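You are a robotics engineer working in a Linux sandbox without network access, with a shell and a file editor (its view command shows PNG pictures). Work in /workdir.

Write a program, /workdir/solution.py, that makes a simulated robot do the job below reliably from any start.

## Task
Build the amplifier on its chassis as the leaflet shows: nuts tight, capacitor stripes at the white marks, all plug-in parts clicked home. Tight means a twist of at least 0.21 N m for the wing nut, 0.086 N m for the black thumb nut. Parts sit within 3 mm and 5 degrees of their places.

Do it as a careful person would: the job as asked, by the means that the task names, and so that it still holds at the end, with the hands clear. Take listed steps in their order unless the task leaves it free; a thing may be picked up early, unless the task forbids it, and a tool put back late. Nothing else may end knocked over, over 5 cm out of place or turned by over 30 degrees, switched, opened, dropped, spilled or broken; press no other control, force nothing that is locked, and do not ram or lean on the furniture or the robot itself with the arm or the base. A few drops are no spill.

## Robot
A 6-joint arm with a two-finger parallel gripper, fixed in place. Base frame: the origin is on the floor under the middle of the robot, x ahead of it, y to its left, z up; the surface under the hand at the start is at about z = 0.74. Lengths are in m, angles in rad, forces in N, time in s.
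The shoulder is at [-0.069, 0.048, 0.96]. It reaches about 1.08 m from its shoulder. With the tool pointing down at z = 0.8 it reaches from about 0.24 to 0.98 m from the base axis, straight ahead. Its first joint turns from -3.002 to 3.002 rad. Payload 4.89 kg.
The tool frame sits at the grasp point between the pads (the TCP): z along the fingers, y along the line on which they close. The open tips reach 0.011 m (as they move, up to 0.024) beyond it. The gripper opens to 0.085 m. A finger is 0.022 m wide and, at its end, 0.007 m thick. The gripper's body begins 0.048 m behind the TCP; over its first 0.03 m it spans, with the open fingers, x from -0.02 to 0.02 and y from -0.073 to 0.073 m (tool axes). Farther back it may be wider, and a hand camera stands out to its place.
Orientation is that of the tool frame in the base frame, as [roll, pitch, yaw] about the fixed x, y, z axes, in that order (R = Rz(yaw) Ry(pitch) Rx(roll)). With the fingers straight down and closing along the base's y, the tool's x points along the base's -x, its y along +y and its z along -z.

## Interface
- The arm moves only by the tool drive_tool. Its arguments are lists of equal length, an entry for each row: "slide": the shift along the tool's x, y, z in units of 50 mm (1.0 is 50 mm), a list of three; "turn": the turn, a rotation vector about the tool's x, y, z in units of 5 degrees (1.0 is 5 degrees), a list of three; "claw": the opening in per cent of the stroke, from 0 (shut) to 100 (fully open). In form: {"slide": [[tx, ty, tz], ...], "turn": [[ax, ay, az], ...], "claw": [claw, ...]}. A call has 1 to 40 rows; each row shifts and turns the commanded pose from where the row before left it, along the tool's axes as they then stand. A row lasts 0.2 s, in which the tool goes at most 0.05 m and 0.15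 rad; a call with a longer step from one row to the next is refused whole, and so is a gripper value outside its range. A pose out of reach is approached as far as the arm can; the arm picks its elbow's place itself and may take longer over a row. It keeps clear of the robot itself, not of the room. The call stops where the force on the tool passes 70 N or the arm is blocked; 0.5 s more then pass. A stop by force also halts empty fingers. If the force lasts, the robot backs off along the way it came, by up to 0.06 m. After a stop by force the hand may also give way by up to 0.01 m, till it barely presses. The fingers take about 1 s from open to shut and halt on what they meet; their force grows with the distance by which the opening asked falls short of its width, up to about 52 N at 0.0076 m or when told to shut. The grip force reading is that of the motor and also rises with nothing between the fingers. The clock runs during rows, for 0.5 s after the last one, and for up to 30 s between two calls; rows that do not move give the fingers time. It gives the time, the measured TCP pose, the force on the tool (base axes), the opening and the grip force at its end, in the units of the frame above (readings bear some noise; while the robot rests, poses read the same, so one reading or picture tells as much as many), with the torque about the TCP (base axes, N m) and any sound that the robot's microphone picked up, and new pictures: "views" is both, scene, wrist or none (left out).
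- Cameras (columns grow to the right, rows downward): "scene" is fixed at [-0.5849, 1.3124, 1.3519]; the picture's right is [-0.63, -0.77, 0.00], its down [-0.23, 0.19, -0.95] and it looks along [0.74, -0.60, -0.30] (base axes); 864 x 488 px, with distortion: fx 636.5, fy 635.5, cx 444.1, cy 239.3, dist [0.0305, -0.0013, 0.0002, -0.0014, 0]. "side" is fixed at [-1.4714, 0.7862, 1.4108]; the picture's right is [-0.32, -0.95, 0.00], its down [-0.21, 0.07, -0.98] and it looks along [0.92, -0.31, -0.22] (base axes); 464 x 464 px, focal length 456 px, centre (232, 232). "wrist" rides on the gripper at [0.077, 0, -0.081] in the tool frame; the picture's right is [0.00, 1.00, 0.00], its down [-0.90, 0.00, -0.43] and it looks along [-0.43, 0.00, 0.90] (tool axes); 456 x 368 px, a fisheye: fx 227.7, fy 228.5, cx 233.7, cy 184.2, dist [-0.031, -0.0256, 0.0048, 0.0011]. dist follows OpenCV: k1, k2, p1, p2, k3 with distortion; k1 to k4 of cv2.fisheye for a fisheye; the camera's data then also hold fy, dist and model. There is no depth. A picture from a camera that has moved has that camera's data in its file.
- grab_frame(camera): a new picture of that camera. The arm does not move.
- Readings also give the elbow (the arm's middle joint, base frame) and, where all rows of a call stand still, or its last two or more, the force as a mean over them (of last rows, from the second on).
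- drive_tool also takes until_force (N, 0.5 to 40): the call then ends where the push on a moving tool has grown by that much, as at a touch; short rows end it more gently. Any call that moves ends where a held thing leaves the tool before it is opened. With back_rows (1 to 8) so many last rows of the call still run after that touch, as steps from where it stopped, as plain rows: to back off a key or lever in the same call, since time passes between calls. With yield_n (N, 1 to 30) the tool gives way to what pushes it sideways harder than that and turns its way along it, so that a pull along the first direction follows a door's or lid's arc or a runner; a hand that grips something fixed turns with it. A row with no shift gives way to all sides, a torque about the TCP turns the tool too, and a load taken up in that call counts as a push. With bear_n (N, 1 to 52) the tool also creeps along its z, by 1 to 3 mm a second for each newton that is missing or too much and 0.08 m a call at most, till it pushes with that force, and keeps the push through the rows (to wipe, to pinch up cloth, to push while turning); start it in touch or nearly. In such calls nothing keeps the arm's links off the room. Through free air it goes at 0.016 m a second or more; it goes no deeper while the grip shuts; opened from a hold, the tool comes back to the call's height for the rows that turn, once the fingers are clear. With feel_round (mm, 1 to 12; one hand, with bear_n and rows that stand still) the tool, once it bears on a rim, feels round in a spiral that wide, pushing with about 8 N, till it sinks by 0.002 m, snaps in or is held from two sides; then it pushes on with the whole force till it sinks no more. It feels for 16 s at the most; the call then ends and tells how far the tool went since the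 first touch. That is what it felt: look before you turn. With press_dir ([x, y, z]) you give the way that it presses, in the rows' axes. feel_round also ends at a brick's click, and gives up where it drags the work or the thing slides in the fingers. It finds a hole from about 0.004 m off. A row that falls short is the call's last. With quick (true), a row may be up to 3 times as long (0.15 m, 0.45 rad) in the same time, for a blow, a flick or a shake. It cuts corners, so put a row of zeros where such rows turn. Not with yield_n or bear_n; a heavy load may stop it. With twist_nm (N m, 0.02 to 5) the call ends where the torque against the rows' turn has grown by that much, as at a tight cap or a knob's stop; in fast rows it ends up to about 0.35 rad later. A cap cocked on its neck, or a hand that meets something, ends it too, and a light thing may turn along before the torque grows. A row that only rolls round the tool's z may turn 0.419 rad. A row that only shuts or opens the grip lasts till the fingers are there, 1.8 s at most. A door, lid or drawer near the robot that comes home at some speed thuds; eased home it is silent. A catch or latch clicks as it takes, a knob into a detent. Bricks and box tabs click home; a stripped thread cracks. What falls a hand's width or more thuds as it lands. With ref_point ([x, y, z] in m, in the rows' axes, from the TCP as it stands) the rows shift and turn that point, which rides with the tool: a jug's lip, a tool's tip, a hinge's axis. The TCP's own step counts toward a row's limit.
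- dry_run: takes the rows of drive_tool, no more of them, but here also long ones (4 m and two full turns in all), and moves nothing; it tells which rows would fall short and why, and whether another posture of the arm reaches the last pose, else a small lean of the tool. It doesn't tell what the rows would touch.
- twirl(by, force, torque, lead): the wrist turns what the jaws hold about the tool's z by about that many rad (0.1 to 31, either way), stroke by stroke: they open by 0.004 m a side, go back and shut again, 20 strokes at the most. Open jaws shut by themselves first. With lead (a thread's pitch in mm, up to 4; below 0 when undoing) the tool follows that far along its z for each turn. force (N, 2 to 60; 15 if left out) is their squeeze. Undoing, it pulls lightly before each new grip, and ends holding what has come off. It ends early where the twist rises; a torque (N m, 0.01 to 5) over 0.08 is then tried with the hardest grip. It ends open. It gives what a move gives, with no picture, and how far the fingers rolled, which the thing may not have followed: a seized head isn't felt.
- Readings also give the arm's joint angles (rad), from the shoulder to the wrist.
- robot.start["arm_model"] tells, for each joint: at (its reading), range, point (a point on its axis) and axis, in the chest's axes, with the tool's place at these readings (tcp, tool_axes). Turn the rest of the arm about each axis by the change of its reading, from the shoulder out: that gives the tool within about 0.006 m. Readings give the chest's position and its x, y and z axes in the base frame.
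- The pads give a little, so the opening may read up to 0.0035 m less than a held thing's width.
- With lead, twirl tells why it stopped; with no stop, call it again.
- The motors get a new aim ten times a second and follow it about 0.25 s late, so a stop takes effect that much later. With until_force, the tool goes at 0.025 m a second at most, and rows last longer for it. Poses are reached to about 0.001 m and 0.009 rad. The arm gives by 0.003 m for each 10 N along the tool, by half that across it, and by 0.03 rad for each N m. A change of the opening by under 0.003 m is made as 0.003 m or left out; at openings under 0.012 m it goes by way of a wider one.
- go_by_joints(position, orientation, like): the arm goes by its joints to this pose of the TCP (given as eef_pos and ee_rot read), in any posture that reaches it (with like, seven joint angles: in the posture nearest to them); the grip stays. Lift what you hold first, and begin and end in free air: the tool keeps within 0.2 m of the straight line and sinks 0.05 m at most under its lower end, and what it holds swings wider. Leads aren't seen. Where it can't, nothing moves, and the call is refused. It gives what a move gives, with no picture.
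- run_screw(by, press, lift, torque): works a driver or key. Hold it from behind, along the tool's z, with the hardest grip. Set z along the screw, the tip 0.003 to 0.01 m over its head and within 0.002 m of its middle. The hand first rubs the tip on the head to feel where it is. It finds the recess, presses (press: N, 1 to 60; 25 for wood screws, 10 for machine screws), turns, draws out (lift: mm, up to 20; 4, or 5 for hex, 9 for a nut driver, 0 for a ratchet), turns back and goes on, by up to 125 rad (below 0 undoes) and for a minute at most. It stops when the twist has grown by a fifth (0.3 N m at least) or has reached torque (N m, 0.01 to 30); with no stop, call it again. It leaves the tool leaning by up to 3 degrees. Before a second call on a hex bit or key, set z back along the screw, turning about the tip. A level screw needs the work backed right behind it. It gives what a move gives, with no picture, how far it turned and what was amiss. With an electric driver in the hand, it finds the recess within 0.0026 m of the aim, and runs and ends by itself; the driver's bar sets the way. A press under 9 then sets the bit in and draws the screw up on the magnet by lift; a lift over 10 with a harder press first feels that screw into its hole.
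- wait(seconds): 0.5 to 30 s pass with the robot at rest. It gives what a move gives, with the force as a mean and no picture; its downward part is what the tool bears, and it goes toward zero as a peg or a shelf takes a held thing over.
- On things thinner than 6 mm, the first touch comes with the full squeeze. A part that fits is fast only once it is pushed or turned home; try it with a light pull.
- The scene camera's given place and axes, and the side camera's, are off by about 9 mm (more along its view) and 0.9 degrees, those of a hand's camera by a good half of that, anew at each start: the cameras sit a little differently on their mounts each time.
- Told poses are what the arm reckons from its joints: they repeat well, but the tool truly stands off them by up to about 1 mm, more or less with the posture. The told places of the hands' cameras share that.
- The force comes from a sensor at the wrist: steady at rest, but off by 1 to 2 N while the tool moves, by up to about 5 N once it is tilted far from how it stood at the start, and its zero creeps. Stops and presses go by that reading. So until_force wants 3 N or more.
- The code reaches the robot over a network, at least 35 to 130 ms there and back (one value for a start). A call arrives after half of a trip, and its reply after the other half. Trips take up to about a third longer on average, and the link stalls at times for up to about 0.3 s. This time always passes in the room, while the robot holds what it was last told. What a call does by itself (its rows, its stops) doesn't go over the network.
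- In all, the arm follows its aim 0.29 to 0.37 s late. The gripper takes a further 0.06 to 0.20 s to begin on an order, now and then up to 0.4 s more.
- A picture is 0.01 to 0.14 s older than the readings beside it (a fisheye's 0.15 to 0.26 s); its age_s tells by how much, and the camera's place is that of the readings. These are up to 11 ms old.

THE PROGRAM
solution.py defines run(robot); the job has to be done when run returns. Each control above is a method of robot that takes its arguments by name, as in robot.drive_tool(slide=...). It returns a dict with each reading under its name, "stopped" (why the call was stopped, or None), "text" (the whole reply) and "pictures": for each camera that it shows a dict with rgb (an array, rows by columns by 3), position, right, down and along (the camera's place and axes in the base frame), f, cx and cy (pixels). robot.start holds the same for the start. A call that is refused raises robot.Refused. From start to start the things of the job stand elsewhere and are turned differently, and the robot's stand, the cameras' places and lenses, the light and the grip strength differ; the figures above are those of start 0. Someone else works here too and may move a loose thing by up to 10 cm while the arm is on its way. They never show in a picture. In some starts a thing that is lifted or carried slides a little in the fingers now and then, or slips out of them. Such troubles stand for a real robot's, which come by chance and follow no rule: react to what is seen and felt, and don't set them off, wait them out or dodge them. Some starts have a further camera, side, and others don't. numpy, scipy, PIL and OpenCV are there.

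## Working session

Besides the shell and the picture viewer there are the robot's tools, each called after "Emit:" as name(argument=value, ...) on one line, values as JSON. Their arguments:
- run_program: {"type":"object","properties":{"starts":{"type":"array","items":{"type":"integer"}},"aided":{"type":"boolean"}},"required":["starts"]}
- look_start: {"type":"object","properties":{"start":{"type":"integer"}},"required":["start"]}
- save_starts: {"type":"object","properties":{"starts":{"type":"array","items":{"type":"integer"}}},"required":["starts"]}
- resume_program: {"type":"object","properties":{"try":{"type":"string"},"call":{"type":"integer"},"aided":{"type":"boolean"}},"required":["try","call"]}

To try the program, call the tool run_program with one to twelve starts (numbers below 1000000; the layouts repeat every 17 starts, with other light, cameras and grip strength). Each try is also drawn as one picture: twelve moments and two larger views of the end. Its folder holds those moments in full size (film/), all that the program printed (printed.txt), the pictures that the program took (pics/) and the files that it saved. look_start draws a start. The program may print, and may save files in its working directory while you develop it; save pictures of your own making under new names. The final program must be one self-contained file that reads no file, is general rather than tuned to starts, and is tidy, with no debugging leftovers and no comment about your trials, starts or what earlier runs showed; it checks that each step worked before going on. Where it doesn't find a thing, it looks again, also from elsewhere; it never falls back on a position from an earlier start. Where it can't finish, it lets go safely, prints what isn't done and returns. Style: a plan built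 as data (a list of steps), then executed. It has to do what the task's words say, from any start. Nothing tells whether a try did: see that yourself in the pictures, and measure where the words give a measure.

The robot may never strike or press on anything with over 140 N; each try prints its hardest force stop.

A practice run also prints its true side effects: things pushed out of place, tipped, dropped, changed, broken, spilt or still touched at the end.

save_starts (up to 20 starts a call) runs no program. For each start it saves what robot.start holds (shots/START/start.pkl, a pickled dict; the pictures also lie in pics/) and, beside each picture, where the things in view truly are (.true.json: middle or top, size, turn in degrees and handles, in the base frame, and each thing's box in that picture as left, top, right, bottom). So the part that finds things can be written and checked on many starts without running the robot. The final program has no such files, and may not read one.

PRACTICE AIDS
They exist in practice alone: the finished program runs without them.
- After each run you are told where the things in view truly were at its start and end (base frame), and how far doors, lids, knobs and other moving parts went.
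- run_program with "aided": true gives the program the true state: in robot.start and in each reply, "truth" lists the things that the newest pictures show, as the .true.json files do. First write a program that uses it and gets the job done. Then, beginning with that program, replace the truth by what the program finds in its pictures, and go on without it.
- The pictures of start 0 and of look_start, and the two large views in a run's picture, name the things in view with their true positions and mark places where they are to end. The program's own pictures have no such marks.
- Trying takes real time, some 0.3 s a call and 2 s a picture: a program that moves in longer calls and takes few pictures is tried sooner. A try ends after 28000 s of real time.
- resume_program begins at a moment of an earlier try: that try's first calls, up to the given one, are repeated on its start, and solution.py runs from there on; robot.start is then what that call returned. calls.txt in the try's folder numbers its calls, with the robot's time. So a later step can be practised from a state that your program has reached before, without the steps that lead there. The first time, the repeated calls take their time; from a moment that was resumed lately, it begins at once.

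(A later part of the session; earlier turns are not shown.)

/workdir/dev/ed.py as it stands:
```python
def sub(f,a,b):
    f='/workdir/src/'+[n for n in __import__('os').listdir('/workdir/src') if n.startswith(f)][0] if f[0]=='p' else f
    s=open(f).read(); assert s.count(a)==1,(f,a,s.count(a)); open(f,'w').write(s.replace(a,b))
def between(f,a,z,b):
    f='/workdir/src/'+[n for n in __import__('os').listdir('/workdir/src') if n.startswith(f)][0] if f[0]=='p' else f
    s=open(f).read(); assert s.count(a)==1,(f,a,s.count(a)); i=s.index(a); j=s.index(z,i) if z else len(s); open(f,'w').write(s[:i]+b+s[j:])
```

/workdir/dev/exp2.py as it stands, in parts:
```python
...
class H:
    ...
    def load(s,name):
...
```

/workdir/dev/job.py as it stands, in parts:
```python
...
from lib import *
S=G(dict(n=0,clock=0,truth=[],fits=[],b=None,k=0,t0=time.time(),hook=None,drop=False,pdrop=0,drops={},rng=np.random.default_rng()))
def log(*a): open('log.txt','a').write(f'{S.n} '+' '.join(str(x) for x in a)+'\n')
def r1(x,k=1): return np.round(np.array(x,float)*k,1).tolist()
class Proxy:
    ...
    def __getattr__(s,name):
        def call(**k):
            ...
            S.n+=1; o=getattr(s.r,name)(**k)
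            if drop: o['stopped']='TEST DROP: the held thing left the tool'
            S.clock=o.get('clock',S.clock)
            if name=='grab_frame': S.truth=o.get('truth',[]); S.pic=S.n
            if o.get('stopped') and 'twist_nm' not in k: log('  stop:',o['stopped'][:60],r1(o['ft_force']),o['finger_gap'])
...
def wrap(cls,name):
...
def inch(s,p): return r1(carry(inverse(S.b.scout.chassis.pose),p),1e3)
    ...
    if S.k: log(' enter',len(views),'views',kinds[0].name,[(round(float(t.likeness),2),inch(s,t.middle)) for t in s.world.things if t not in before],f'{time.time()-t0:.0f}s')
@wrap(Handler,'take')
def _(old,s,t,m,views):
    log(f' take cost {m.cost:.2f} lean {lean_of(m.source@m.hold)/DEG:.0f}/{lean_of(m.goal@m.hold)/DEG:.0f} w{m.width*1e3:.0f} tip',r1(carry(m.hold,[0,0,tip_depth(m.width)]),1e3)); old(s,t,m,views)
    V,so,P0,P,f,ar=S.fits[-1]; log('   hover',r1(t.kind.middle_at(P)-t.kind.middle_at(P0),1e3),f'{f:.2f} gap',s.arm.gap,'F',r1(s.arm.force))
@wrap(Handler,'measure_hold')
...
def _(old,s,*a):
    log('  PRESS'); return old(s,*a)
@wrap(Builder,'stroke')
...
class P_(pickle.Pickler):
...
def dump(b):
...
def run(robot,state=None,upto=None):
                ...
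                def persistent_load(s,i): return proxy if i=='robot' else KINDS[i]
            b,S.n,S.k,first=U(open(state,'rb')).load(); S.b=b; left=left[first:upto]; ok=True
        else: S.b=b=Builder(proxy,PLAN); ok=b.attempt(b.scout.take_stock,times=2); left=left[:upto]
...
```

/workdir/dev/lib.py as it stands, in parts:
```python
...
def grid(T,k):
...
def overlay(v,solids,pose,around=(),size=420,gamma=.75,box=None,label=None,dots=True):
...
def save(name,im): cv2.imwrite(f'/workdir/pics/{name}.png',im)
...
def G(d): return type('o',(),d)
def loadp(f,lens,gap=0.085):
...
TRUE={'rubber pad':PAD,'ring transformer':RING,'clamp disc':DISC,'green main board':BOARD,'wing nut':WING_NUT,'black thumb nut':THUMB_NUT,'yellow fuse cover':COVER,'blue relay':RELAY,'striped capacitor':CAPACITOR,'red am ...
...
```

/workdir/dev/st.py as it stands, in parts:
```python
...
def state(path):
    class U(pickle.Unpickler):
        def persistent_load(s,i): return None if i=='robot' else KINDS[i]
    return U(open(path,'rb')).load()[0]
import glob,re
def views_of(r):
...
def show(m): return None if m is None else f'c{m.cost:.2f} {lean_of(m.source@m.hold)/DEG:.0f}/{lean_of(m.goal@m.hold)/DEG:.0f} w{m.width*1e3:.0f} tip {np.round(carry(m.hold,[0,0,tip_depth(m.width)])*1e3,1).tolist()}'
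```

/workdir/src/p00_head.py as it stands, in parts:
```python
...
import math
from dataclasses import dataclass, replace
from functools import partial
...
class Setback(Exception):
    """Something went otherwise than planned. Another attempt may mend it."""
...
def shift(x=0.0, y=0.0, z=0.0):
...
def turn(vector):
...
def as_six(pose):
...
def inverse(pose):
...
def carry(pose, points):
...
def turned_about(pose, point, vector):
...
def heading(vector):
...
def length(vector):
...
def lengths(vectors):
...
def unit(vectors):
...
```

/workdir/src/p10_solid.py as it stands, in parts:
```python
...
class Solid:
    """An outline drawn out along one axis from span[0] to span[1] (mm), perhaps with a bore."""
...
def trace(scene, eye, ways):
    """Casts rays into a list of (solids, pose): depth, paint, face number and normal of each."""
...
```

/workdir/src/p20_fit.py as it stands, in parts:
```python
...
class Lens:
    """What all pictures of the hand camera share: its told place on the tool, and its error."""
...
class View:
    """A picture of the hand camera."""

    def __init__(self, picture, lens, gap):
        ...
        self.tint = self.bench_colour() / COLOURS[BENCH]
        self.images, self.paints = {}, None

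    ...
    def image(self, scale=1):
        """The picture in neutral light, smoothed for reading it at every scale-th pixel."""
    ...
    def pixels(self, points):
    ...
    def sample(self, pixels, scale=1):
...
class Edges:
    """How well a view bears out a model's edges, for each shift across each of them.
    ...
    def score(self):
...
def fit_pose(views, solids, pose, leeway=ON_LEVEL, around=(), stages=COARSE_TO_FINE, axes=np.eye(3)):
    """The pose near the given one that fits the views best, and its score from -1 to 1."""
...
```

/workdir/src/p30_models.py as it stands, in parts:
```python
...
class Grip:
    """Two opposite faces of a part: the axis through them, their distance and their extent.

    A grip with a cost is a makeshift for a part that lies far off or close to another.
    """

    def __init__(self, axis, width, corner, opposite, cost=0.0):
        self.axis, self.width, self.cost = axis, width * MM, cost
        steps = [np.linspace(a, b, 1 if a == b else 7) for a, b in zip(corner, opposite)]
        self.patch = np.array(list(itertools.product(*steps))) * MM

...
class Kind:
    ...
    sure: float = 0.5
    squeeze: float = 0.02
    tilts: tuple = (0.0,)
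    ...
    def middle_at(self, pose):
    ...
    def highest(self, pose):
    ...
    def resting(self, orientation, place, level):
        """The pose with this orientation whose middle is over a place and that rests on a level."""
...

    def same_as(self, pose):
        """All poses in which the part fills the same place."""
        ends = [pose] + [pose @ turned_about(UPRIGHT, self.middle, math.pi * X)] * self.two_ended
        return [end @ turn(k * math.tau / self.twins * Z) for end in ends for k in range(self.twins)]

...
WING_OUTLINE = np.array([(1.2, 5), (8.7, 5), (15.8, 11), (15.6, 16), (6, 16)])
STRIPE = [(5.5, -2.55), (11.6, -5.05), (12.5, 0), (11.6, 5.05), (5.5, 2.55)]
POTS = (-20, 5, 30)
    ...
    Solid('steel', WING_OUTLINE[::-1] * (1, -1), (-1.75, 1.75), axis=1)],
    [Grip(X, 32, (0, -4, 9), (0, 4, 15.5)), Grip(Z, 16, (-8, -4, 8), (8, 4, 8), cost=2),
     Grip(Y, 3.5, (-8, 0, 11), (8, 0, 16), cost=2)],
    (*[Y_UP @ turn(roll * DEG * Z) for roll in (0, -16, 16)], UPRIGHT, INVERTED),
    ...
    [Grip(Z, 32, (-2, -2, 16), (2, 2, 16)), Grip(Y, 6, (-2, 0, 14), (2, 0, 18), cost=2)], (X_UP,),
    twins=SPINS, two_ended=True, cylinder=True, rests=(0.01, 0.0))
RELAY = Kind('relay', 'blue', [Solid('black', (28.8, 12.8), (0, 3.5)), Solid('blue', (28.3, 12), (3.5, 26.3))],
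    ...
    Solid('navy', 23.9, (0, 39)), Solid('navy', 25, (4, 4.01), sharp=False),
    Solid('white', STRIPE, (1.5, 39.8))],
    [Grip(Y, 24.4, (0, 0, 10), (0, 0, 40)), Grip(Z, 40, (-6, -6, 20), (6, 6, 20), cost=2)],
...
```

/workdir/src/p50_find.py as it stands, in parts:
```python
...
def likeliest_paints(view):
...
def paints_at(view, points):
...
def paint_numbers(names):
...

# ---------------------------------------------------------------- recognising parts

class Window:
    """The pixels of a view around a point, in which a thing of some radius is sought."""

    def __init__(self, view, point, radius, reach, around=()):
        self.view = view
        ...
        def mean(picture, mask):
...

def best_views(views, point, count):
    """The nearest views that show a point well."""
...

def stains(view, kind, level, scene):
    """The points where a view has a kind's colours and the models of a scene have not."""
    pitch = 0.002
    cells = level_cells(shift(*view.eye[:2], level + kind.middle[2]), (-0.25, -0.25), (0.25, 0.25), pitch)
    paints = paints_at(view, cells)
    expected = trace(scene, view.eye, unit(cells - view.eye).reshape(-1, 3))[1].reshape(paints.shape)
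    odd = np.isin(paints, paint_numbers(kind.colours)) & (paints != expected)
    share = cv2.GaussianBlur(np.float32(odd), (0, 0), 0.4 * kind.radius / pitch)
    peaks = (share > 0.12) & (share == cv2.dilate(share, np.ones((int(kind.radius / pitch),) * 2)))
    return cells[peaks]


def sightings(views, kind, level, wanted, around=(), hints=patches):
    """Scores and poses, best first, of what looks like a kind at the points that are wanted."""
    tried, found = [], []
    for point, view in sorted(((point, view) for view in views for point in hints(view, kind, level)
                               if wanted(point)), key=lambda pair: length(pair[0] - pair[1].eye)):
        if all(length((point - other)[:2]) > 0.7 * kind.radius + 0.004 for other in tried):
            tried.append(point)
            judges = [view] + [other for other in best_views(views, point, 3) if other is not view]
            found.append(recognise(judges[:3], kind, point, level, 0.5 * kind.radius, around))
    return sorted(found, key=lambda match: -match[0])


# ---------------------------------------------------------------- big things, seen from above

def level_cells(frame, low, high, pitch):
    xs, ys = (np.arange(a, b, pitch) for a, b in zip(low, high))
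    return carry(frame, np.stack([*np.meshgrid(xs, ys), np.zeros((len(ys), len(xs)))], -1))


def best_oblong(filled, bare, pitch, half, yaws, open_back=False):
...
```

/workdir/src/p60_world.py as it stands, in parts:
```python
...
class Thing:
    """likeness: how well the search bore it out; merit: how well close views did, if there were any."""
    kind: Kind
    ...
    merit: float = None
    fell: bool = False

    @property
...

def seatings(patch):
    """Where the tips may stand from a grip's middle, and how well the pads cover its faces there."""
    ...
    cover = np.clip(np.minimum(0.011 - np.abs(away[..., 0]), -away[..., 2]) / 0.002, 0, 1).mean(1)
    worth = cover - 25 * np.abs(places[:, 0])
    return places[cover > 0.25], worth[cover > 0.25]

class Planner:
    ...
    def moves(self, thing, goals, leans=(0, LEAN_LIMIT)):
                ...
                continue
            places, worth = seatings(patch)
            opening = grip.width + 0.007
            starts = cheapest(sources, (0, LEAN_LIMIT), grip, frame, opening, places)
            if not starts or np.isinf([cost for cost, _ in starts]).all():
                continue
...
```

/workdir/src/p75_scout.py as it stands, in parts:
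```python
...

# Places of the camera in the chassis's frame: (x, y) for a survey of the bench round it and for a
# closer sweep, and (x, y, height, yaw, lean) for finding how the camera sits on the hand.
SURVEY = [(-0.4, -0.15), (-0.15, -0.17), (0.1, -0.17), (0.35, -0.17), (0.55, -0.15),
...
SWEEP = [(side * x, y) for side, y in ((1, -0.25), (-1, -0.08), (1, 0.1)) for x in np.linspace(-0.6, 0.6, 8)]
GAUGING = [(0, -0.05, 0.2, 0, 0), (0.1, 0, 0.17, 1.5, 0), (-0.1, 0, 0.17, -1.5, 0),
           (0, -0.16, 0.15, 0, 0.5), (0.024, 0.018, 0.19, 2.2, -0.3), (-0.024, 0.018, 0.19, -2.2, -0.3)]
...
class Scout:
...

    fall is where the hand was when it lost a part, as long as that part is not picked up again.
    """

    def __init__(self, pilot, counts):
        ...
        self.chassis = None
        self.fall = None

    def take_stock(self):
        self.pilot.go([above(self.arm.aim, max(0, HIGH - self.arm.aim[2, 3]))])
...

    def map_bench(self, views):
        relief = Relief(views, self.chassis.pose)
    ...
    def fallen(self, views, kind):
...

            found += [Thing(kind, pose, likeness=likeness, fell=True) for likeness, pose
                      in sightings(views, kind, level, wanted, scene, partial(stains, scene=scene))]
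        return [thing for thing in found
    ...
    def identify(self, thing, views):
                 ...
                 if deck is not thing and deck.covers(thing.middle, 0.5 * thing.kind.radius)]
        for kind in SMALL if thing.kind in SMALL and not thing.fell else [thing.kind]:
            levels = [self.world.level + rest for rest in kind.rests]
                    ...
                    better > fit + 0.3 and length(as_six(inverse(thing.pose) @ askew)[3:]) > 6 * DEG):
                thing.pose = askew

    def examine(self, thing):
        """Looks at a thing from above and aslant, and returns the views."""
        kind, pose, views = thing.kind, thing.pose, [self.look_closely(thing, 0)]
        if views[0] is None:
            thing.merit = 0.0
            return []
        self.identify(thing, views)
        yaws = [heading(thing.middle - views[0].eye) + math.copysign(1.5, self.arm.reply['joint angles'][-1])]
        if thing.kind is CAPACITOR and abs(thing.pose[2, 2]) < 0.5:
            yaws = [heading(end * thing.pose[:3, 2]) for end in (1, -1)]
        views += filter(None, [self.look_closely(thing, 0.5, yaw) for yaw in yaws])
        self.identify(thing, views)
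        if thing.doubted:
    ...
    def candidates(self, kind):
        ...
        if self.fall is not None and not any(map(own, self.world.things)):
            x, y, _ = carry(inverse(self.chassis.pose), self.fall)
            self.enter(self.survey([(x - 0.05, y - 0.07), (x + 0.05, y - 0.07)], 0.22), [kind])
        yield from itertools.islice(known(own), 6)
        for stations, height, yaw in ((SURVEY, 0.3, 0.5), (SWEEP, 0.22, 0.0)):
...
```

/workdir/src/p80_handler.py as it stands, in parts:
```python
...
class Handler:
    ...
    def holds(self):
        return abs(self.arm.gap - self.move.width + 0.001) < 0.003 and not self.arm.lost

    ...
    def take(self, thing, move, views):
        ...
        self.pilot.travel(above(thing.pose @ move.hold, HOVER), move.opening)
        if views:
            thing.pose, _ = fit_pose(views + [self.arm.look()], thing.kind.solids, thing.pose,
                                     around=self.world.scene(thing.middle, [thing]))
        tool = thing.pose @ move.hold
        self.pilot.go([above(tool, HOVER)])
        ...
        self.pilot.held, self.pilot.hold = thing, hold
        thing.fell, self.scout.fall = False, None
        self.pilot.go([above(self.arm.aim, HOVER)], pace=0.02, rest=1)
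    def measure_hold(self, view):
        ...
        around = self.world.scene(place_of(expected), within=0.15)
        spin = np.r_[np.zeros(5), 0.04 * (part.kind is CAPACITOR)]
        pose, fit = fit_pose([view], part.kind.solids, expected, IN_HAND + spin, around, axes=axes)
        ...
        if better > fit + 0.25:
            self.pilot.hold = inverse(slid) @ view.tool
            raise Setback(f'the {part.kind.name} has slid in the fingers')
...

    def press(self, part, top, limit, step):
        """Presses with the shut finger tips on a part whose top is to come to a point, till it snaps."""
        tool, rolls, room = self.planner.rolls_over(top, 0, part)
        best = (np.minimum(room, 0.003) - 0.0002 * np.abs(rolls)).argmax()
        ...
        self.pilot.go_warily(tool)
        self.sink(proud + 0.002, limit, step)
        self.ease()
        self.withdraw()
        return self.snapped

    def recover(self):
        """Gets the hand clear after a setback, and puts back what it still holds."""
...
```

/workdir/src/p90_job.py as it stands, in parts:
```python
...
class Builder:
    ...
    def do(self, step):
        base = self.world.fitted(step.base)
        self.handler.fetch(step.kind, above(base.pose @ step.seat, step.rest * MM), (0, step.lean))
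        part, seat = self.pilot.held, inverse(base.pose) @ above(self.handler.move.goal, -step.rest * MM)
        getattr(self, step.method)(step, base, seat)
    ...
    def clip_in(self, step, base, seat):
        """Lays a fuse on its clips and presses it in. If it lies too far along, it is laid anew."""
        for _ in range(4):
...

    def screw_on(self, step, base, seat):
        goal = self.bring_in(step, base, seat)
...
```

```bash
cd /workdir; cp -r src src_v42; cd dev; python - <<'E'
from ed import *
# grips
sub('p30','''    A grip with a cost is a makeshift for a part that lies far off or close to another.
    """

    def __init__(self, axis, width, corner, opposite, cost=0.0):
        self.axis, self.width, self.cost = axis, width * MM, cost
''','''    The pads must cover the least share of that extent. A grip with a cost is a makeshift for a
    part that lies far off or close to another.
    """

    def __init__(self, axis, width, corner, opposite, least=0.25, cost=0.0):
        self.axis, self.width, self.least, self.cost = axis, width * MM, least, cost
''')
sub('p30','''[Grip(X, 32, (0, -4, 9), (0, 4, 15.5)), Grip(Z, 16, (-8, -4, 8), (8, 4, 8), cost=2),
     Grip(Y, 3.5, (-8, 0, 11), (8, 0, 16), cost=2)],''','''[Grip(X, 32, (0, -4, 11.5), (0, 4, 15.5), least=0.7),
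     Grip(Z, 16, (-8, -4, 8), (8, 4, 8), least=0.85, cost=2),
     Grip(Y, 3.5, (-8, 0, 11), (8, 0, 16), least=0.6, cost=2)],''')
sub('p30','squeeze: float = 0.02','squeeze: float = 0.01')
sub('p30','twins=SPINS, two_ended=True, cylinder=True, rests=(0.01, 0.0))','twins=SPINS, two_ended=True, cylinder=True, rests=(0.01, 0.0), squeeze=0.005)')
sub('p30',"STRIPE = [(5.5, -2.55), (11.6, -5.05), (12.5, 0), (11.6, 5.05), (5.5, 2.55)]","STRIPE = [(5.8, -2.65), (11.7, -4.7), (12.5, 0), (11.7, 4.7), (5.8, 2.65)]\nSTRIPE_TOP = 40.2")
sub('p30',"Solid('white', STRIPE, (1.5, 39.8))","Solid('white', STRIPE, (1.5, STRIPE_TOP))")
sub('p30','''        ends = [pose] + [pose @ turned_about(UPRIGHT, self.middle, math.pi * X)] * self.two_ended
''','''        ends = [pose] + [self.turned_over(pose)] * self.two_ended
''')
sub('p30','''    def same_as(self, pose):''','''    def turned_over(self, pose):
        return pose @ turned_about(UPRIGHT, self.middle * Z, math.pi * X)

    def same_as(self, pose):''')
sub('p60','def seatings(patch):','def seatings(patch, least):')
sub('p60','''    worth = cover - 25 * np.abs(places[:, 0])
    return places[cover > 0.25], worth[cover > 0.25]''','''    worth = 1 - 0.75 * (1 - cover) / (1 - least) - 25 * np.abs(places[:, 0])
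    return places[cover > least], worth[cover > least]''')
sub('p60','''            places, worth = seatings(patch)
            opening = grip.width + 0.007
            starts = cheapest(sources, (0, LEAN_LIMIT), grip, frame, opening, places)
''','''            places, worth = seatings(patch, grip.least)
            opening = grip.width + 0.007
            starts = len(places) and cheapest(sources, (0, LEAN_LIMIT), grip, frame, opening, places)
''')
sub('p80','''        return abs(self.arm.gap - self.move.width + 0.001) < 0.003 and not self.arm.lost''',
'''        width = self.move.width
        return max(0.0012, width - 0.004) < self.arm.gap < width + 0.002 and not self.arm.lost''')
# stripe
sub('p50','''def best_views(''','''def by_stripe(views, pose):
    """A capacitor's pose, spun and perhaps turned over to where views show its stripe on its top."""
    angles = np.arange(120) * 3 * DEG
    ways = np.c_[np.cos(angles), np.sin(angles), 0 * angles]
    ring = (np.multiply.outer((7.5, 8.5, 9.5), ways) + STRIPE_TOP * Z) * MM
    options = []
    for end in (pose, CAPACITOR.turned_over(pose)):
        points = carry(end, ring)
        lights = [view.sample(view.pixels(points)).mean((0, 2)) for view in views
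                  if unit(view.eye - points[0, 0]) @ end[:3, 2] > 0.25]
        if not lights:
            options.append((0.0, end))
            continue
        light = np.mean([light - np.median(light) for light in lights], 0)
        sectors = (ways @ ways.T > math.cos(20 * DEG)) @ light / 13
        white = (ways @ ways[sectors.argmax()] > 0.7) * np.clip(2 * light / (sectors.max() + 1) - 0.5, 0, 1)
        options.append((sectors.max() - 25, end @ turn(heading(white @ ways) * Z)))
    return max(options, key=lambda option: option[0])[1]


def best_views(''')
sub('p75','''                thing.pose = askew

''','''                thing.pose = askew
        if thing.kind is CAPACITOR:
            self.refit(thing, views)

    def refit(self, thing, views):
        """Refines the pose of a thing that is known well."""
        around = self.world.scene(thing.middle, [thing])
        if thing.kind is CAPACITOR:
            thing.pose = by_stripe(views, thing.pose)
        thing.pose, _ = fit_pose(views, thing.kind.solids, thing.pose, around=around)
        if thing.kind is CAPACITOR:
            thing.pose = by_stripe(views, thing.pose)

''')
sub('p80','''            thing.pose, _ = fit_pose(views + [self.arm.look()], thing.kind.solids, thing.pose,
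                                     around=self.world.scene(thing.middle, [thing]))
''','''            self.scout.refit(thing, views + [self.arm.look()])
''')
sub('p80','''        if views:
            self.scout.refit(''','''        self.scout.refit(''')
between('p80','''        spin = np.r_[np.zeros(5)''','''            self.pilot.hold = inverse(slid)''','''        pose, fit = fit_pose([view], part.kind.solids, expected, IN_HAND, around, axes=axes)
        slid, better = fit_pose([view], part.kind.solids, expected, SLIDING, around, WIDE_TO_FINE, axes)
        before, after = (view.pixels(carry(either, part.kind.corners)) for either in (pose, slid))
        if better > fit + 0.25 and lengths(after - before).max() > 2:
''')
# fuse
sub('p80','''    def press(self, part, top, limit, step):
        """Presses with the shut finger tips on a part whose top is to come to a point, till it snaps."""
''','''    def press(self, part, top, limit, step, rubs=()):
        """Presses with the shut finger tips on a part whose top is to come to a point, till it snaps.

        If it does not, the tips drag it by each of some shifts.
        """
''')
sub('p80','''        self.sink(proud + 0.002, limit, step)
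        self.ease()
''','''        self.sink(proud + 0.002, limit, step)
        for rub in rubs:
            if not self.snapped:
                self.pilot.go([shift(*rub) @ self.arm.aim], pace=0.001, rest=3, loaded=True)
        self.ease()
''')
between('p90','''        """Lays a fuse on its clips''','''    def screw_on''','''        """Lays a fuse on its clips and presses it in. One that lies on an end stop is rubbed off it."""
        goal = self.line_up(step, base, seat)
        self.handler.sink((step.entry + 2 - step.rest) * MM, 1.5, 0.001)
        fuse, top = self.handler.let_go(), np.r_[FUSE.middle_at(goal)[:2], FUSE.highest(goal)]
        rubs = np.outer((2, -4, 5, -6, 3), goal[:3, 2]) * MM
        if not self.handler.press(fuse, top, 20, 0.001, rubs):
            raise Setback('the fuse does not click home')

''')
sub('p00','from dataclasses import dataclass, replace','from dataclasses import dataclass')
sub('p60','''    """likeness: how well the search bore it out; merit: how well close views did, if there were any."""''',
'''    """likeness: how well the search bore it out; merit: how well close views did, if there were any;
    handled: it has been in the hand, so its kind is certain; fell: it may lie anyhow."""''')
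sub('p60','''    fell: bool = False
''','''    handled: bool = False
    fell: bool = False
''')
sub('p80','thing.fell, self.scout.fall = False, None','thing.handled, thing.fell, self.scout.fall = True, False, None')
sub('p75','thing.kind in SMALL and not thing.fell else','thing.kind in SMALL and not thing.handled else')
E
grep -n "turned_about(UPRIGHT" ../src/*.py
```

```text
../src/p30_models.py:66:        return pose @ turned_about(UPRIGHT, self.middle * Z, math.pi * X)
```

```bash
cd /workdir/dev; python - <<'E'
from ed import *
sub('p20','''    """A picture of the hand camera."""
''','''    """A picture of the hand camera. earlier is a view from the same place to compare it with."""
''')
sub('p20','self.images, self.paints = {}, None','self.images, self.paints, self.earlier = {}, None, None')
between('p50','def stains(','def sightings(','''def stains(view, kind, level, scene):
    """The points where a view has a kind's colours and the models of a scene have not."""
    cells = cells_under(view, level + kind.middle[2])
    paints = paints_at(view, cells)
    expected = trace(scene, view.eye, unit(cells - view.eye).reshape(-1, 3))[1].reshape(paints.shape)
    return cells[peaks(np.isin(paints, paint_numbers(kind.colours)) & (paints != expected), kind)]


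def changes(view, kind, level):
    """The points where a view differs from the earlier one, if it has one."""
    if view.earlier is None:
        return []
    cells = cells_under(view, level + kind.middle[2])
    old, new = (either.sample(either.pixels(cells), 1.5) for either in (view.earlier, view))
    shown = (paints_at(view, cells) != HAND) & (paints_at(view.earlier, cells) != HAND)
    new *= np.median(old[shown] / (new[shown] + 1), 0)
    slack = 5 + 0.06 * old + 0.15 * cv2.morphologyEx(old, cv2.MORPH_GRADIENT, np.ones((3, 3)))
    return cells[peaks(shown & (np.abs(new - old) > slack).any(-1), kind)]


def cells_under(view, height):
    return level_cells(shift(*view.eye[:2], height), (-0.25, -0.25), (0.25, 0.25), CELL)


def peaks(marked, kind):
    """The cells round which marked ones gather to about a kind's size."""
    share = cv2.GaussianBlur(np.float32(marked), (0, 0), 0.4 * kind.radius / CELL)
    return (share > 0.12) & (share == cv2.dilate(share, np.ones((int(kind.radius / CELL),) * 2)))


''')
sub('p50','''# ---------------------------------------------------------------- recognising parts

''','''# ---------------------------------------------------------------- recognising parts

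CELL = 0.002


''')
sub('p75','''    fall is where the hand was when it lost a part, as long as that part is not picked up again.
''','''    fall is where the hand was when it lost a part, as long as that part is not picked up again.
    records are views of the assembly from before that, against which a part on it will show.
''')
sub('p75','''        self.fall = None

''','''        self.fall, self.records = None, []

''')
sub('p75','''    def map_bench(self, views):''','''    def record_assembly(self):
        if self.fall is None:
            self.records = self.survey(OVER_ASSEMBLY, 0.2)

    def look_round_fall(self):
        x, y, _ = carry(inverse(self.chassis.pose), self.fall)
        views = self.survey([(x - 0.05, y - 0.07), (x + 0.05, y - 0.07)], 0.22)
        for record in self.records:
            views.append(self.pilot.look_from(record.tool))
            views[-1].earlier = record
        return views

    def map_bench(self, views):''')
sub('p75','''            x, y, _ = carry(inverse(self.chassis.pose), self.fall)
            self.enter(self.survey([(x - 0.05, y - 0.07), (x + 0.05, y - 0.07)], 0.22), [kind])
        yield''','''            self.enter(self.look_round_fall(), [kind])
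        yield''')
sub('p75','''            found += [Thing(kind, pose, likeness=likeness, fell=True) for likeness, pose
                      in sightings(views, kind, level, wanted, scene, partial(stains, scene=scene))]''',
'''            hints = changes if deck and deck.fitted else partial(stains, scene=scene)
            found += [Thing(kind, pose, likeness=likeness, handled=True, fell=True)
                      for likeness, pose in sightings(views, kind, level, wanted, scene, hints)]''')
sub('p75','''GAUGING = [''','''OVER_ASSEMBLY = [(-0.09, -0.05), (0.07, -0.05)]
GAUGING = [''')
sub('p75','''(x, y) for a survey of the bench round it and for a
# closer sweep, and (x, y, height, yaw, lean) for finding how the camera sits on the hand.''','''(x, y) for a survey of the bench round it, for a
# closer sweep and for the assembly; (x, y, height, yaw, lean) for finding how it sits on the hand.''')
sub('p90','''        base = self.world.fitted(step.base)
''','''        base = self.world.fitted(step.base)
        self.scout.record_assembly()
''')
E
sed -n '/def refit(/,/def examine/p' ../src/p75*; sed -n '/def take(/,/tool = thing/p' ../src/p80*; cat t_plan.py | head -30
```

```text
    def refit(self, thing, views):
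        """Refines the pose of a thing that is known well."""
        around = self.world.scene(thing.middle, [thing])
        if thing.kind is CAPACITOR:
            thing.pose = by_stripe(views, thing.pose)
        thing.pose, _ = fit_pose(views, thing.kind.solids, thing.pose, around=around)
        if thing.kind is CAPACITOR:
            thing.pose = by_stripe(views, thing.pose)

    def examine(self, thing):
    def take(self, thing, move, views):
        thing.pose, self.move = move.source, move
        self.pilot.travel(above(thing.pose @ move.hold, HOVER), move.opening)
        self.scout.refit(thing, views + [self.arm.look()])
        tool = thing.pose @ move.hold
from st import *
for s in map(int,sys.argv[1:]):
    w,C=world_of(s); p=Planner(w,kin(s)); print('==',s)
    for step in PLAN:
        kind=step.kind; t=[t for t in w.things if t.kind is kind and not t.fitted]
        if not t or not any(u.fitted and u.kind is step.base for u in w.things): continue
        t=t[0]; t0=time.time(); seat=w.fitted(step.base).pose@step.seat; goal=above(seat,step.rest*MM); txt=[]
        for k in range(3):
            for stops in range(3):
                if m:=p.route(t,goal,(0,step.lean),stops): break
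            txt.append(show(m))
            if not m or not stops: break
            t.pose=m.goal
            if kind is WING_NUT and m.goal[2,2]>.9: t.pose=kind.resting(turn(heading(m.goal[:3,0])*Z),t.middle,w.level)
        if len(txt)>2 or not m or m.cost>.5: print(f'{kind.name:16s}',' | '.join(map(str,txt)),f'{time.time()-t0:.1f}s',flush=True)
        t.pose=seat; t.fitted=True
```

```bash
cd /workdir/dev; python - <<'E'
from ed import *
sub('p80','''        tool = thing.pose @ move.hold
        self.pilot.go([above(tool, HOVER)])
''','''        if length(as_six(inverse(move.source) @ thing.pose)[3:]) > 20 * DEG:
            raise Setback(f'the {thing.kind.name} does not lie as it seemed')
        tool = thing.pose @ move.hold
        self.pilot.go([above(tool, HOVER)])
''')
E
cat > t_wing.py <<'E'
from st import *
for s in map(int,sys.argv[1:]):
    r=f'/workdir/runs/042_start{s}/'; n=[l.split()[0] for l in open(r+'log.txt') if '== wing nut' in l][0]
    b=state(r+f'st{int(n):04d}.pkl'); w=b.world; p=b.planner; step=PLAN[3]; kind=WING_NUT
    t=[t for t in w.things if t.kind is kind][0]; V,lens=views_of(r); cs=[c for c in sorted(V) if c>int(n)][:2]
    b.scout.identify(t,[loadp(V[c][0],lens) for c in cs]); P0=t.pose
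    goal=above(w.fitted(CHASSIS).pose@step.seat,step.rest*MM)
    for roll in (0,16):
        t.pose=kind.resting(P0@turn(roll*DEG*Z),kind.middle_at(P0),w.level); txt=[]; t0=time.time()
        for k in range(3):
            for stops in range(3):
                if m:=p.route(t,goal,(0,step.lean),stops): break
            txt.append(show(m))
            if not m or not stops: break
            t.pose=m.goal
            if m.goal[2,2]>.9: t.pose=kind.resting(turn(heading(m.goal[:3,0])*Z),t.middle,w.level)
        print(s,roll,' | '.join(map(str,txt)),f'{time.time()-t0:.1f}s',flush=True)
E
python - <<'E'
import re
s=open('/workdir/dev/st.py').read()
if 'records' not in s:
    s=s.replace("    return U(open(path,'rb')).load()[0]","    b=U(open(path,'rb')).load()[0]; b.scout.__dict__.setdefault('records',[]); return b")
    open('/workdir/dev/st.py','w').write(s)
s=open('/workdir/dev/job.py').read()
s=s.replace("S.b=b; left=left[first:upto]; ok=True","S.b=b; left=left[first:upto]; ok=True; b.scout.__dict__.setdefault('records',[])")
open('/workdir/dev/job.py','w').write(s)
E
(timeout 500 python t_wing.py 46 48 49 50 53 > /tmp/a.txt 2>&1 &  timeout 500 python t_wing.py 54 55 56 57 51 > /tmp/b.txt 2>&1; wait); cat /tmp/a.txt /tmp/b.txt
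```

```text
46 0 c-0.05 15/60 w32 tip [0.0, -2.7, 10.7] | c-0.98 0/0 w32 tip [0.0, -0.0, 6.5] 0.8s
46 16 c-0.70 0/0 w32 tip [-1.4, -4.8, 13.5] | c0.18 45/31 w32 tip [0.5, 1.9, 7.0] | c-1.00 0/0 w32 tip [0.0, -0.0, 6.5] 19.8s
48 0 c-0.03 15/60 w32 tip [0.0, -2.7, 10.7] | c-1.00 0/0 w32 tip [0.0, -0.0, 6.5] 0.9s
48 16 c0.12 45/31 w32 tip [-0.5, -1.9, 7.0] | c-1.00 0/0 w32 tip [0.0, -0.0, 6.5] 0.9s
49 0 c0.62 15/60 w32 tip [-0.0, -2.7, 10.7] | c-0.99 0/0 w32 tip [0.0, -0.0, 6.5] 0.6s
49 16 c-0.63 0/0 w32 tip [-1.4, -4.8, 11.5] | c0.34 45/31 w32 tip [0.5, 1.9, 7.0] | c-1.00 0/0 w32 tip [0.0, -0.0, 6.5] 16.9s
50 0 c-0.70 0/0 w32 tip [-0.0, -5.0, 13.5] | c0.06 45/30 w32 tip [-0.0, -2.7, 4.8] | c-1.00 0/0 w32 tip [0.0, -0.0, 6.5] 3.2s
50 16 c-0.71 0/0 w32 tip [-1.4, -4.8, 13.5] | c0.12 45/31 w32 tip [0.5, 1.9, 7.0] | c-1.00 0/0 w32 tip [0.0, -0.0, 6.5] 12.8s
53 0 c-0.70 0/0 w32 tip [-0.0, 5.0, 13.5] | c0.00 15/60 w32 tip [0.0, 2.7, 10.7] | c-0.98 0/0 w32 tip [0.0, -0.0, 6.5] 3.9s
53 16 c-0.69 0/0 w32 tip [1.4, 4.8, 13.5] | c0.10 60/30 w32 tip [-1.1, -3.7, 8.1] | c-0.99 0/0 w32 tip [0.0, -0.0, 6.5] 15.2s
54 0 c0.25 60/15 w32 tip [-0.0, 3.8, 8.1] | c-1.00 0/0 w32 tip [0.0, -0.0, 6.5] 0.7s
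54 16 c0.28 60/30 w32 tip [-1.1, -3.7, 8.1] | c-1.00 0/0 w32 tip [0.0, -0.0, 6.5] 0.7s
55 0 c0.04 15/60 w32 tip [-0.0, -2.7, 10.7] | c-0.98 0/0 w32 tip [0.0, -0.0, 6.5] 0.4s
55 16 c-0.71 0/0 w32 tip [-1.4, -4.8, 13.5] | c0.34 45/31 w32 tip [0.5, 1.9, 7.0] | c-1.00 0/0 w32 tip [0.0, -0.0, 6.5] 6.4s
56 0 c-0.01 15/60 w32 tip [0.0, -2.7, 10.7] | c-0.98 0/0 w32 tip [0.0, -0.0, 6.5] 1.6s
56 16 c0.12 45/31 w32 tip [0.5, 1.9, 7.0] | c-1.00 0/0 w32 tip [0.0, -0.0, 6.5] 1.6s
57 0 c0.31 45/30 w32 tip [0.0, -2.7, 4.8] | c-1.00 0/0 w32 tip [0.0, -0.0, 6.5] 0.8s
57 16 c0.37 45/31 w32 tip [0.5, 1.9, 7.0] | c-1.00 0/0 w32 tip [0.0, -0.0, 6.5] 0.8s
51 0 c0.00 15/60 w32 tip [0.0, -2.7, 10.7] | c-1.00 0/0 w32 tip [0.0, -0.0, 6.5] 0.6s
51 16 c-0.71 0/0 w32 tip [1.4, 4.8, 13.5] | c0.35 45/31 w32 tip [-0.5, -1.9, 7.0] | c-1.00 0/0 w32 tip [0.0, -0.0, 6.5] 12.9s
```

```bash
cd /workdir/dev; cat > t_wing2.py <<'E'
from st import *
T=[]
for s in (55,56,51,52,46,49):
    r=f'/workdir/runs/042_start{s}/'; n=[l.split()[0] for l in open(r+'log.txt') if '== wing nut' in l][0]
    b=state(r+f'st{int(n):04d}.pkl'); w=b.world; kind=WING_NUT
    t=[t for t in w.things if t.kind is kind][0]; V,lens=views_of(r); cs=[c for c in sorted(V) if c>int(n)][:3]
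    vs=[loadp(V[c][0],lens,V[c][1]) for c in cs]; b.scout.identify(t,vs[:2])
    res=[]
    for roll in (-16,-8,0,8,16):
        P=kind.resting(t.pose@turn(roll*DEG*Z),t.middle,w.level); P,f=fit_pose(vs,kind.solids,P); res.append(round(f,2))
    P,f=fit_pose(vs,kind.solids,t.pose); A,fa=fit_pose(vs,kind.solids,P,ASKEW)
    print(s,res,'askew',np.round(as_six(inverse(P)@A)[3:]/DEG,1),'dz',round((kind.middle_at(A)-kind.middle_at(P))[2]*1e3,1),round(fa,2),'level',round((w.level-.74)*1e3,1))
    T+=[overlay(v,kind.solids,P,size=260,label=str(s)) for v in vs]
save('c_wing',grid(T,6))
E
python t_wing2.py
```

```text
55 [0.1, 0.25, 0.38, 0.35, 0.21] askew [-3.9 -1.   5. ] dz 0.5 0.36 level 0.1
56 [-0.31, -0.19, -0.02, -0.2, -0.3] askew [ 0.1 -0.3 -0.5] dz -0.0 -0.01 level -0.0
51 [0.03, 0.13, 0.35, 0.12, 0.03] askew [ 1.7  0.  -0.5] dz 0.1 0.34 level -0.4
52 [0.0, 0.18, 0.31, 0.17, 0.09] askew [ 0.2  0.2 -0.3] dz -0.4 0.34 level -0.3
46 [-0.08, 0.01, 0.14, 0.07, -0.04] askew [ 1.4  0.1 -0.6] dz -0.3 0.14 level -0.0
49 [0.06, 0.19, 0.35, 0.21, 0.1] askew [ 2.4  0.  -0.2] dz -0.1 0.4 level 0.1
```

View /workdir/pics/c_wing.png

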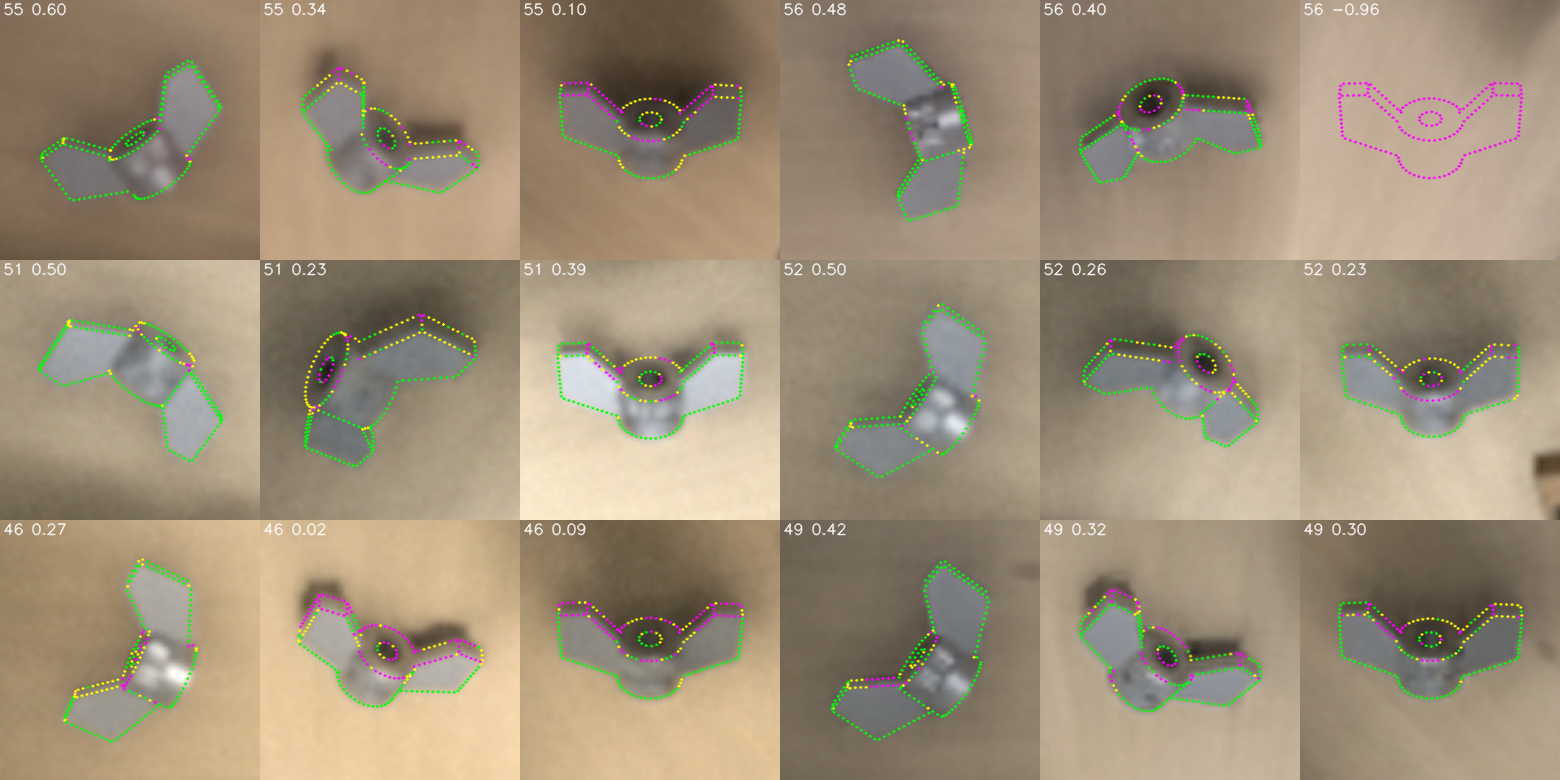

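```bash
cd /workdir/dev; python - <<'E'
from ed import *
sub('p80','''        self.scout.refit(thing, views + [self.arm.look()])
        if length(as_six(inverse(move.source) @ thing.pose)[3:]) > 20 * DEG:
            raise Setback(f'the {thing.kind.name} does not lie as it seemed')
''','''        last = self.arm.look()
        self.scout.refit(thing, views + [last])
        fit = Edges(last, thing.kind.solids, thing.pose, self.world.scene(thing.middle, [thing])).score()
        if fit < -0.4 or length(as_six(inverse(move.source) @ thing.pose)[3:]) > 20 * DEG:
            raise Setback(f'the {thing.kind.name} does not lie as it did')
''')
s=open('job.py').read()
s=s.replace("""V,so,P0,P,f,ar=S.fits[-1]; log('   hover',r1(t.kind.middle_at(P)-t.kind.middle_at(P0),1e3),f'{f:.2f} gap',s.arm.gap,'F',r1(s.arm.force))""",
"""V,so,P0,P,f,ar=S.fits[-1]; log('   hover',r1(t.kind.middle_at(P)-t.kind.middle_at(P0),1e3),f'{f:.2f} last {Edges(V[-1],so,P,ar).score():.2f} gap',s.arm.gap,'F',r1(s.arm.force))""")
s=s.replace("""tilt {u['tilt']}\"""","""tilt {u['tilt']}"+(f" dyaw {(heading(t.pose[:3,0])/DEG-u['turn']+180)%360-180:.1f}" if t.kind is CAPACITOR and u['tilt']<9 else '')""")
s=s.replace("""@wrap(Handler,'take')""","""@wrap(Scout,'look_round_fall')
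def _(old,s):
    V=old(s); log('  FALL at',inch(s,s.fall),'truly',[(inch(s,np.array(u['centre'])),u['tilt']) for u in S.seen.values() if TRUE.get(u['name']) is PLAN[S.left].kind])
    P_(open(f'fall{S.n:04d}.pkl','wb')).dump((S.b,V,PLAN[S.left].kind,list(S.seen.values()))); return V
@wrap(Handler,'take')""")
s=s.replace("S.truth=o.get('truth',[]); S.pic=S.n","S.truth=o.get('truth',[]); S.pic=S.n; S.seen.update({(u['name'],*np.round(u['centre'],2)):u for u in S.truth})")
s=s.replace("            if drop: o['stopped']","            if drop or 'left the tool' in (o.get('stopped') or ''): S.seen={}\n            if drop: o['stopped']")
s=s.replace("S=G(dict(n=0,","S=G(dict(seen={},n=0,")
s=s.replace("""    log('  PRESS'); return old(s,*a)""","""    log('  PRESS'); r=old(s,*a); log('  pressed',r); return r""")
open('job.py','w').write(s)
E
cat ../shots/0/pics/000_wrist.true.json 2>/dev/null | head -c 500; ls ../shots/0 ../shots/0/pics
cat > ../solution.py <<'E'
import sys; sys.path.insert(0,'/workdir/dev')
import job, lib
from job import run
job.S.pdrop=0.15
for step in lib.PLAN:
    if step.kind is lib.FUSE: step.seat=lib.shift(job.S.rng.choice([-1.1,1.1])*lib.MM)@step.seat
E
python - <<'E'
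import pickle,glob
import sys; sys.path.insert(0,'/workdir/dev')
from lib import *
v=loadp('/workdir/runs/042_start56/pics/1004_wrist.png',Lens()); print(len(pickle.dumps(v))); v.image(); likeliest_paints(v); print(len(pickle.dumps(v)))
E
df -h /workdir | tail -1
```

```text
{"time_s": 0.0, "things": [{"name": "rubber pad", "centre": [0.188, 0.711, 0.762], "size": [0.056, 0.056, 0.004], "yaw": -45.0, "tilt": 0, "foot_top_z": [0.76, 0.764], "box": [339, 173, 366, 202]}, {"name": "ring transformer", "centre": [0.245, 0.638, 0.755], "size": [0.058, 0.058, 0.03], "yaw": -162.0, "tilt": 0, "foot_top_z": [0.74, 0.77], "box": [294, 197, 327, 232]}, {"name": "clamp disc", "centre": [0.249, 0.772, 0.762], "size": [0.048, 0.048, 0.004], "yaw": -45.0, "tilt": 0, "foot_top_z": ../shots/0:
pics
start.pkl

../shots/0/pics:
000_scene.json
000_scene.png
000_scene.true.json
000_side.json
000_side.png
000_side.true.json
000_wrist.json
000_wrist.png
000_wrist.true.json
504535
3860859
/dev/vda        252G  6.1G   76G   8% /
```

```bash
cd /workdir; sed -i "s/u\['turn'\]/u['yaw']/" dev/job.py; cp solution.py /tmp/sol_inject.py; cat > solution.py <<'E'
import sys; sys.path.insert(0,'/workdir/dev')
import job
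job.S.pdrop=1
def run(robot): job.run(robot,upto=3)
E
```

```text
(no output)
```

Emit:
run_program(starts=[58,59], aided=true)

```text
start 58: the program ran to its end; ended at 287 s after 129 calls; force stops 0; side effects: none; picture: runs/043_start58/film.png
truly, at the start (base frame, m): rubber pad middle [0.198, 0.728, 0.762], turned -49.0 degrees; ring transformer middle [0.23, 0.638, 0.755], turned 131.0 degrees; clamp disc middle [0.263, 0.784, 0.762], turned -49.0 degrees; green main board middle [0.832, 0.457, 0.753], turned -106.0 degrees; wing nut middle [0.372, 0.769, 0.746], turned -34.0 degrees; black thumb nut middle [0.126, 0.504, 0.748], turned -163.0 degrees; black thumb nut middle [0.101, 0.739, 0.748], turned 63.0 degrees; white ceramic fuse middle [0.679, 0.062, 0.753], turned -35.0 degrees; white ceramic fuse middle [0.698, 0.089, 0.753], turned -35.0 degrees; yellow fuse cover middle [0.894, 0.154, 0.749], turned 165.0 degrees; blue relay middle [0.319, 0.728, 0.746], turned -157.0 degrees; striped capacitor middle [0.746, 0.212, 0.752], turned 111.0 degrees; striped capacitor middle [0.69, 0.296, 0.752], turned 28.0 degrees; red amplifier card middle [0.444, 0.344, 0.747], turned -153.0 degrees; red amplifier card middle [0.378, 0.393, 0.747], turned -62.0 degrees; blue control board middle [0.497, 0.167, 0.755], turned -170.0 degrees
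truly, at the end (base frame, m): rubber pad middle [0.36, 0.614, 0.775], turned 52.0 degrees; ring transformer middle [0.23, 0.638, 0.755], turned 131.0 degrees; clamp disc middle [0.263, 0.784, 0.762], turned -49.0 degrees; green main board middle [0.832, 0.457, 0.753], turned -106.0 degrees; wing nut middle [0.372, 0.769, 0.746], turned -34.0 degrees; black thumb nut middle [0.126, 0.504, 0.748], turned -163.0 degrees; black thumb nut middle [0.101, 0.739, 0.748], turned 63.0 degrees; yellow fuse cover middle [0.894, 0.154, 0.749], turned 165.0 degrees; blue relay middle [0.319, 0.728, 0.746], turned -157.0 degrees; striped capacitor middle [0.746, 0.212, 0.752], turned 111.0 degrees; striped capacitor middle [0.69, 0.296, 0.752], turned 28.0 degrees; red amplifier card middle [0.444, 0.344, 0.747], turned -153.0 degrees; red amplifier card middle [0.378, 0.393, 0.747], turned -62.0 degrees; blue control board middle [0.497, 0.167, 0.755], turned -170.0 degrees; grey ribbed knob middle [0.399, 0.252, 0.748], turned 157.0 degrees; grey ribbed knob middle [0.64, 0.415, 0.748], turned -166.0 degrees
53 the arm stopped: TEST DROP: the held thing left the tool.
74 the fingers did not close on the rubber pad.
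88 the fingers did not close on the rubber pad.
101 the fingers did not close on the rubber pad.
114 the fingers did not close on the rubber pad.
127 the fingers did not close on the rubber pad.
129 left: 3 rubber pad on the bolt real 233

start 59: the program ran to its end; ended at 686 s after 347 calls; force stops 0; side effects: none; picture: runs/043_start59/film.png
truly, at the start (base frame, m): rubber pad middle [0.313, 0.695, 0.762], turned -38.0 degrees; ring transformer middle [0.1, 0.587, 0.755], turned -149.0 degrees; clamp disc middle [0.366, 0.763, 0.762], turned -38.0 degrees; green main board middle [0.908, 0.396, 0.753], turned 29.0 degrees; wing nut middle [0.448, 0.712, 0.746], turned -170.0 degrees; black thumb nut middle [0.29, 0.569, 0.748], turned -86.0 degrees; black thumb nut middle [0.179, 0.646, 0.748], turned 42.0 degrees; white ceramic fuse middle [0.605, 0.132, 0.753], turned -76.0 degrees; white ceramic fuse middle [0.636, 0.139, 0.753], turned -76.0 degrees; yellow fuse cover middle [0.796, 0.129, 0.749], turned -62.0 degrees; blue relay middle [0.137, 0.706, 0.746], turned -141.0 degrees; striped capacitor middle [0.705, 0.199, 0.752], turned -68.0 degrees; striped capacitor middle [0.781, 0.286, 0.752], turned -112.0 degrees; red amplifier card middle [0.467, 0.348, 0.747], turned 28.0 degrees; red amplifier card middle [0.681, 0.24, 0.753], turned -30.0 degrees; blue control board middle [0.719, 0.443, 0.755], turned -46.0 degrees
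truly, at the end (base frame, m): rubber pad middle [0.403, 0.57, 0.75], turned 117.0 degrees; ring transformer middle [0.404, 0.571, 0.767], turned -171.0 degrees; clamp disc middle [0.372, 0.525, 0.75], turned -56.0 degrees; green main board middle [0.908, 0.396, 0.753], turned 29.0 degrees; wing nut middle [0.448, 0.712, 0.746], turned -170.0 degrees; black thumb nut middle [0.295, 0.547, 0.747], turned 6.0 degrees; black thumb nut middle [0.179, 0.643, 0.747], turned -45.0 degrees; white ceramic fuse middle [0.605, 0.132, 0.753], turned -76.0 degrees; white ceramic fuse middle [0.636, 0.139, 0.753], turned -76.0 degrees; yellow fuse cover middle [0.796, 0.129, 0.749], turned -62.0 degrees; blue relay middle [0.137, 0.706, 0.746], turned -141.0 degrees; striped capacitor middle [0.705, 0.199, 0.752], turned -68.0 degrees; striped capacitor middle [0.781, 0.286, 0.752], turned -112.0 degrees; red amplifier card middle [0.467, 0.348, 0.747], turned 28.0 degrees; red amplifier card middle [0.681, 0.24, 0.753], turned -30.0 degrees; blue control board middle [0.719, 0.443, 0.755], turned -46.0 degrees
53 the arm stopped: TEST DROP: the held thing left the tool.
155 the arm stopped: TEST DROP: the held thing left the tool.
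197 the ring transformer does not come up.
272 the arm stopped: TEST DROP: the held thing left the tool.
293 the fingers did not close on the clamp disc.
306 the fingers did not close on the clamp disc.
319 the fingers did not close on the clamp disc.
332 the fingers did not close on the clamp disc.
345 the fingers did not close on the clamp disc.
347 left: 1 clamp disc on the transformer real 598
```

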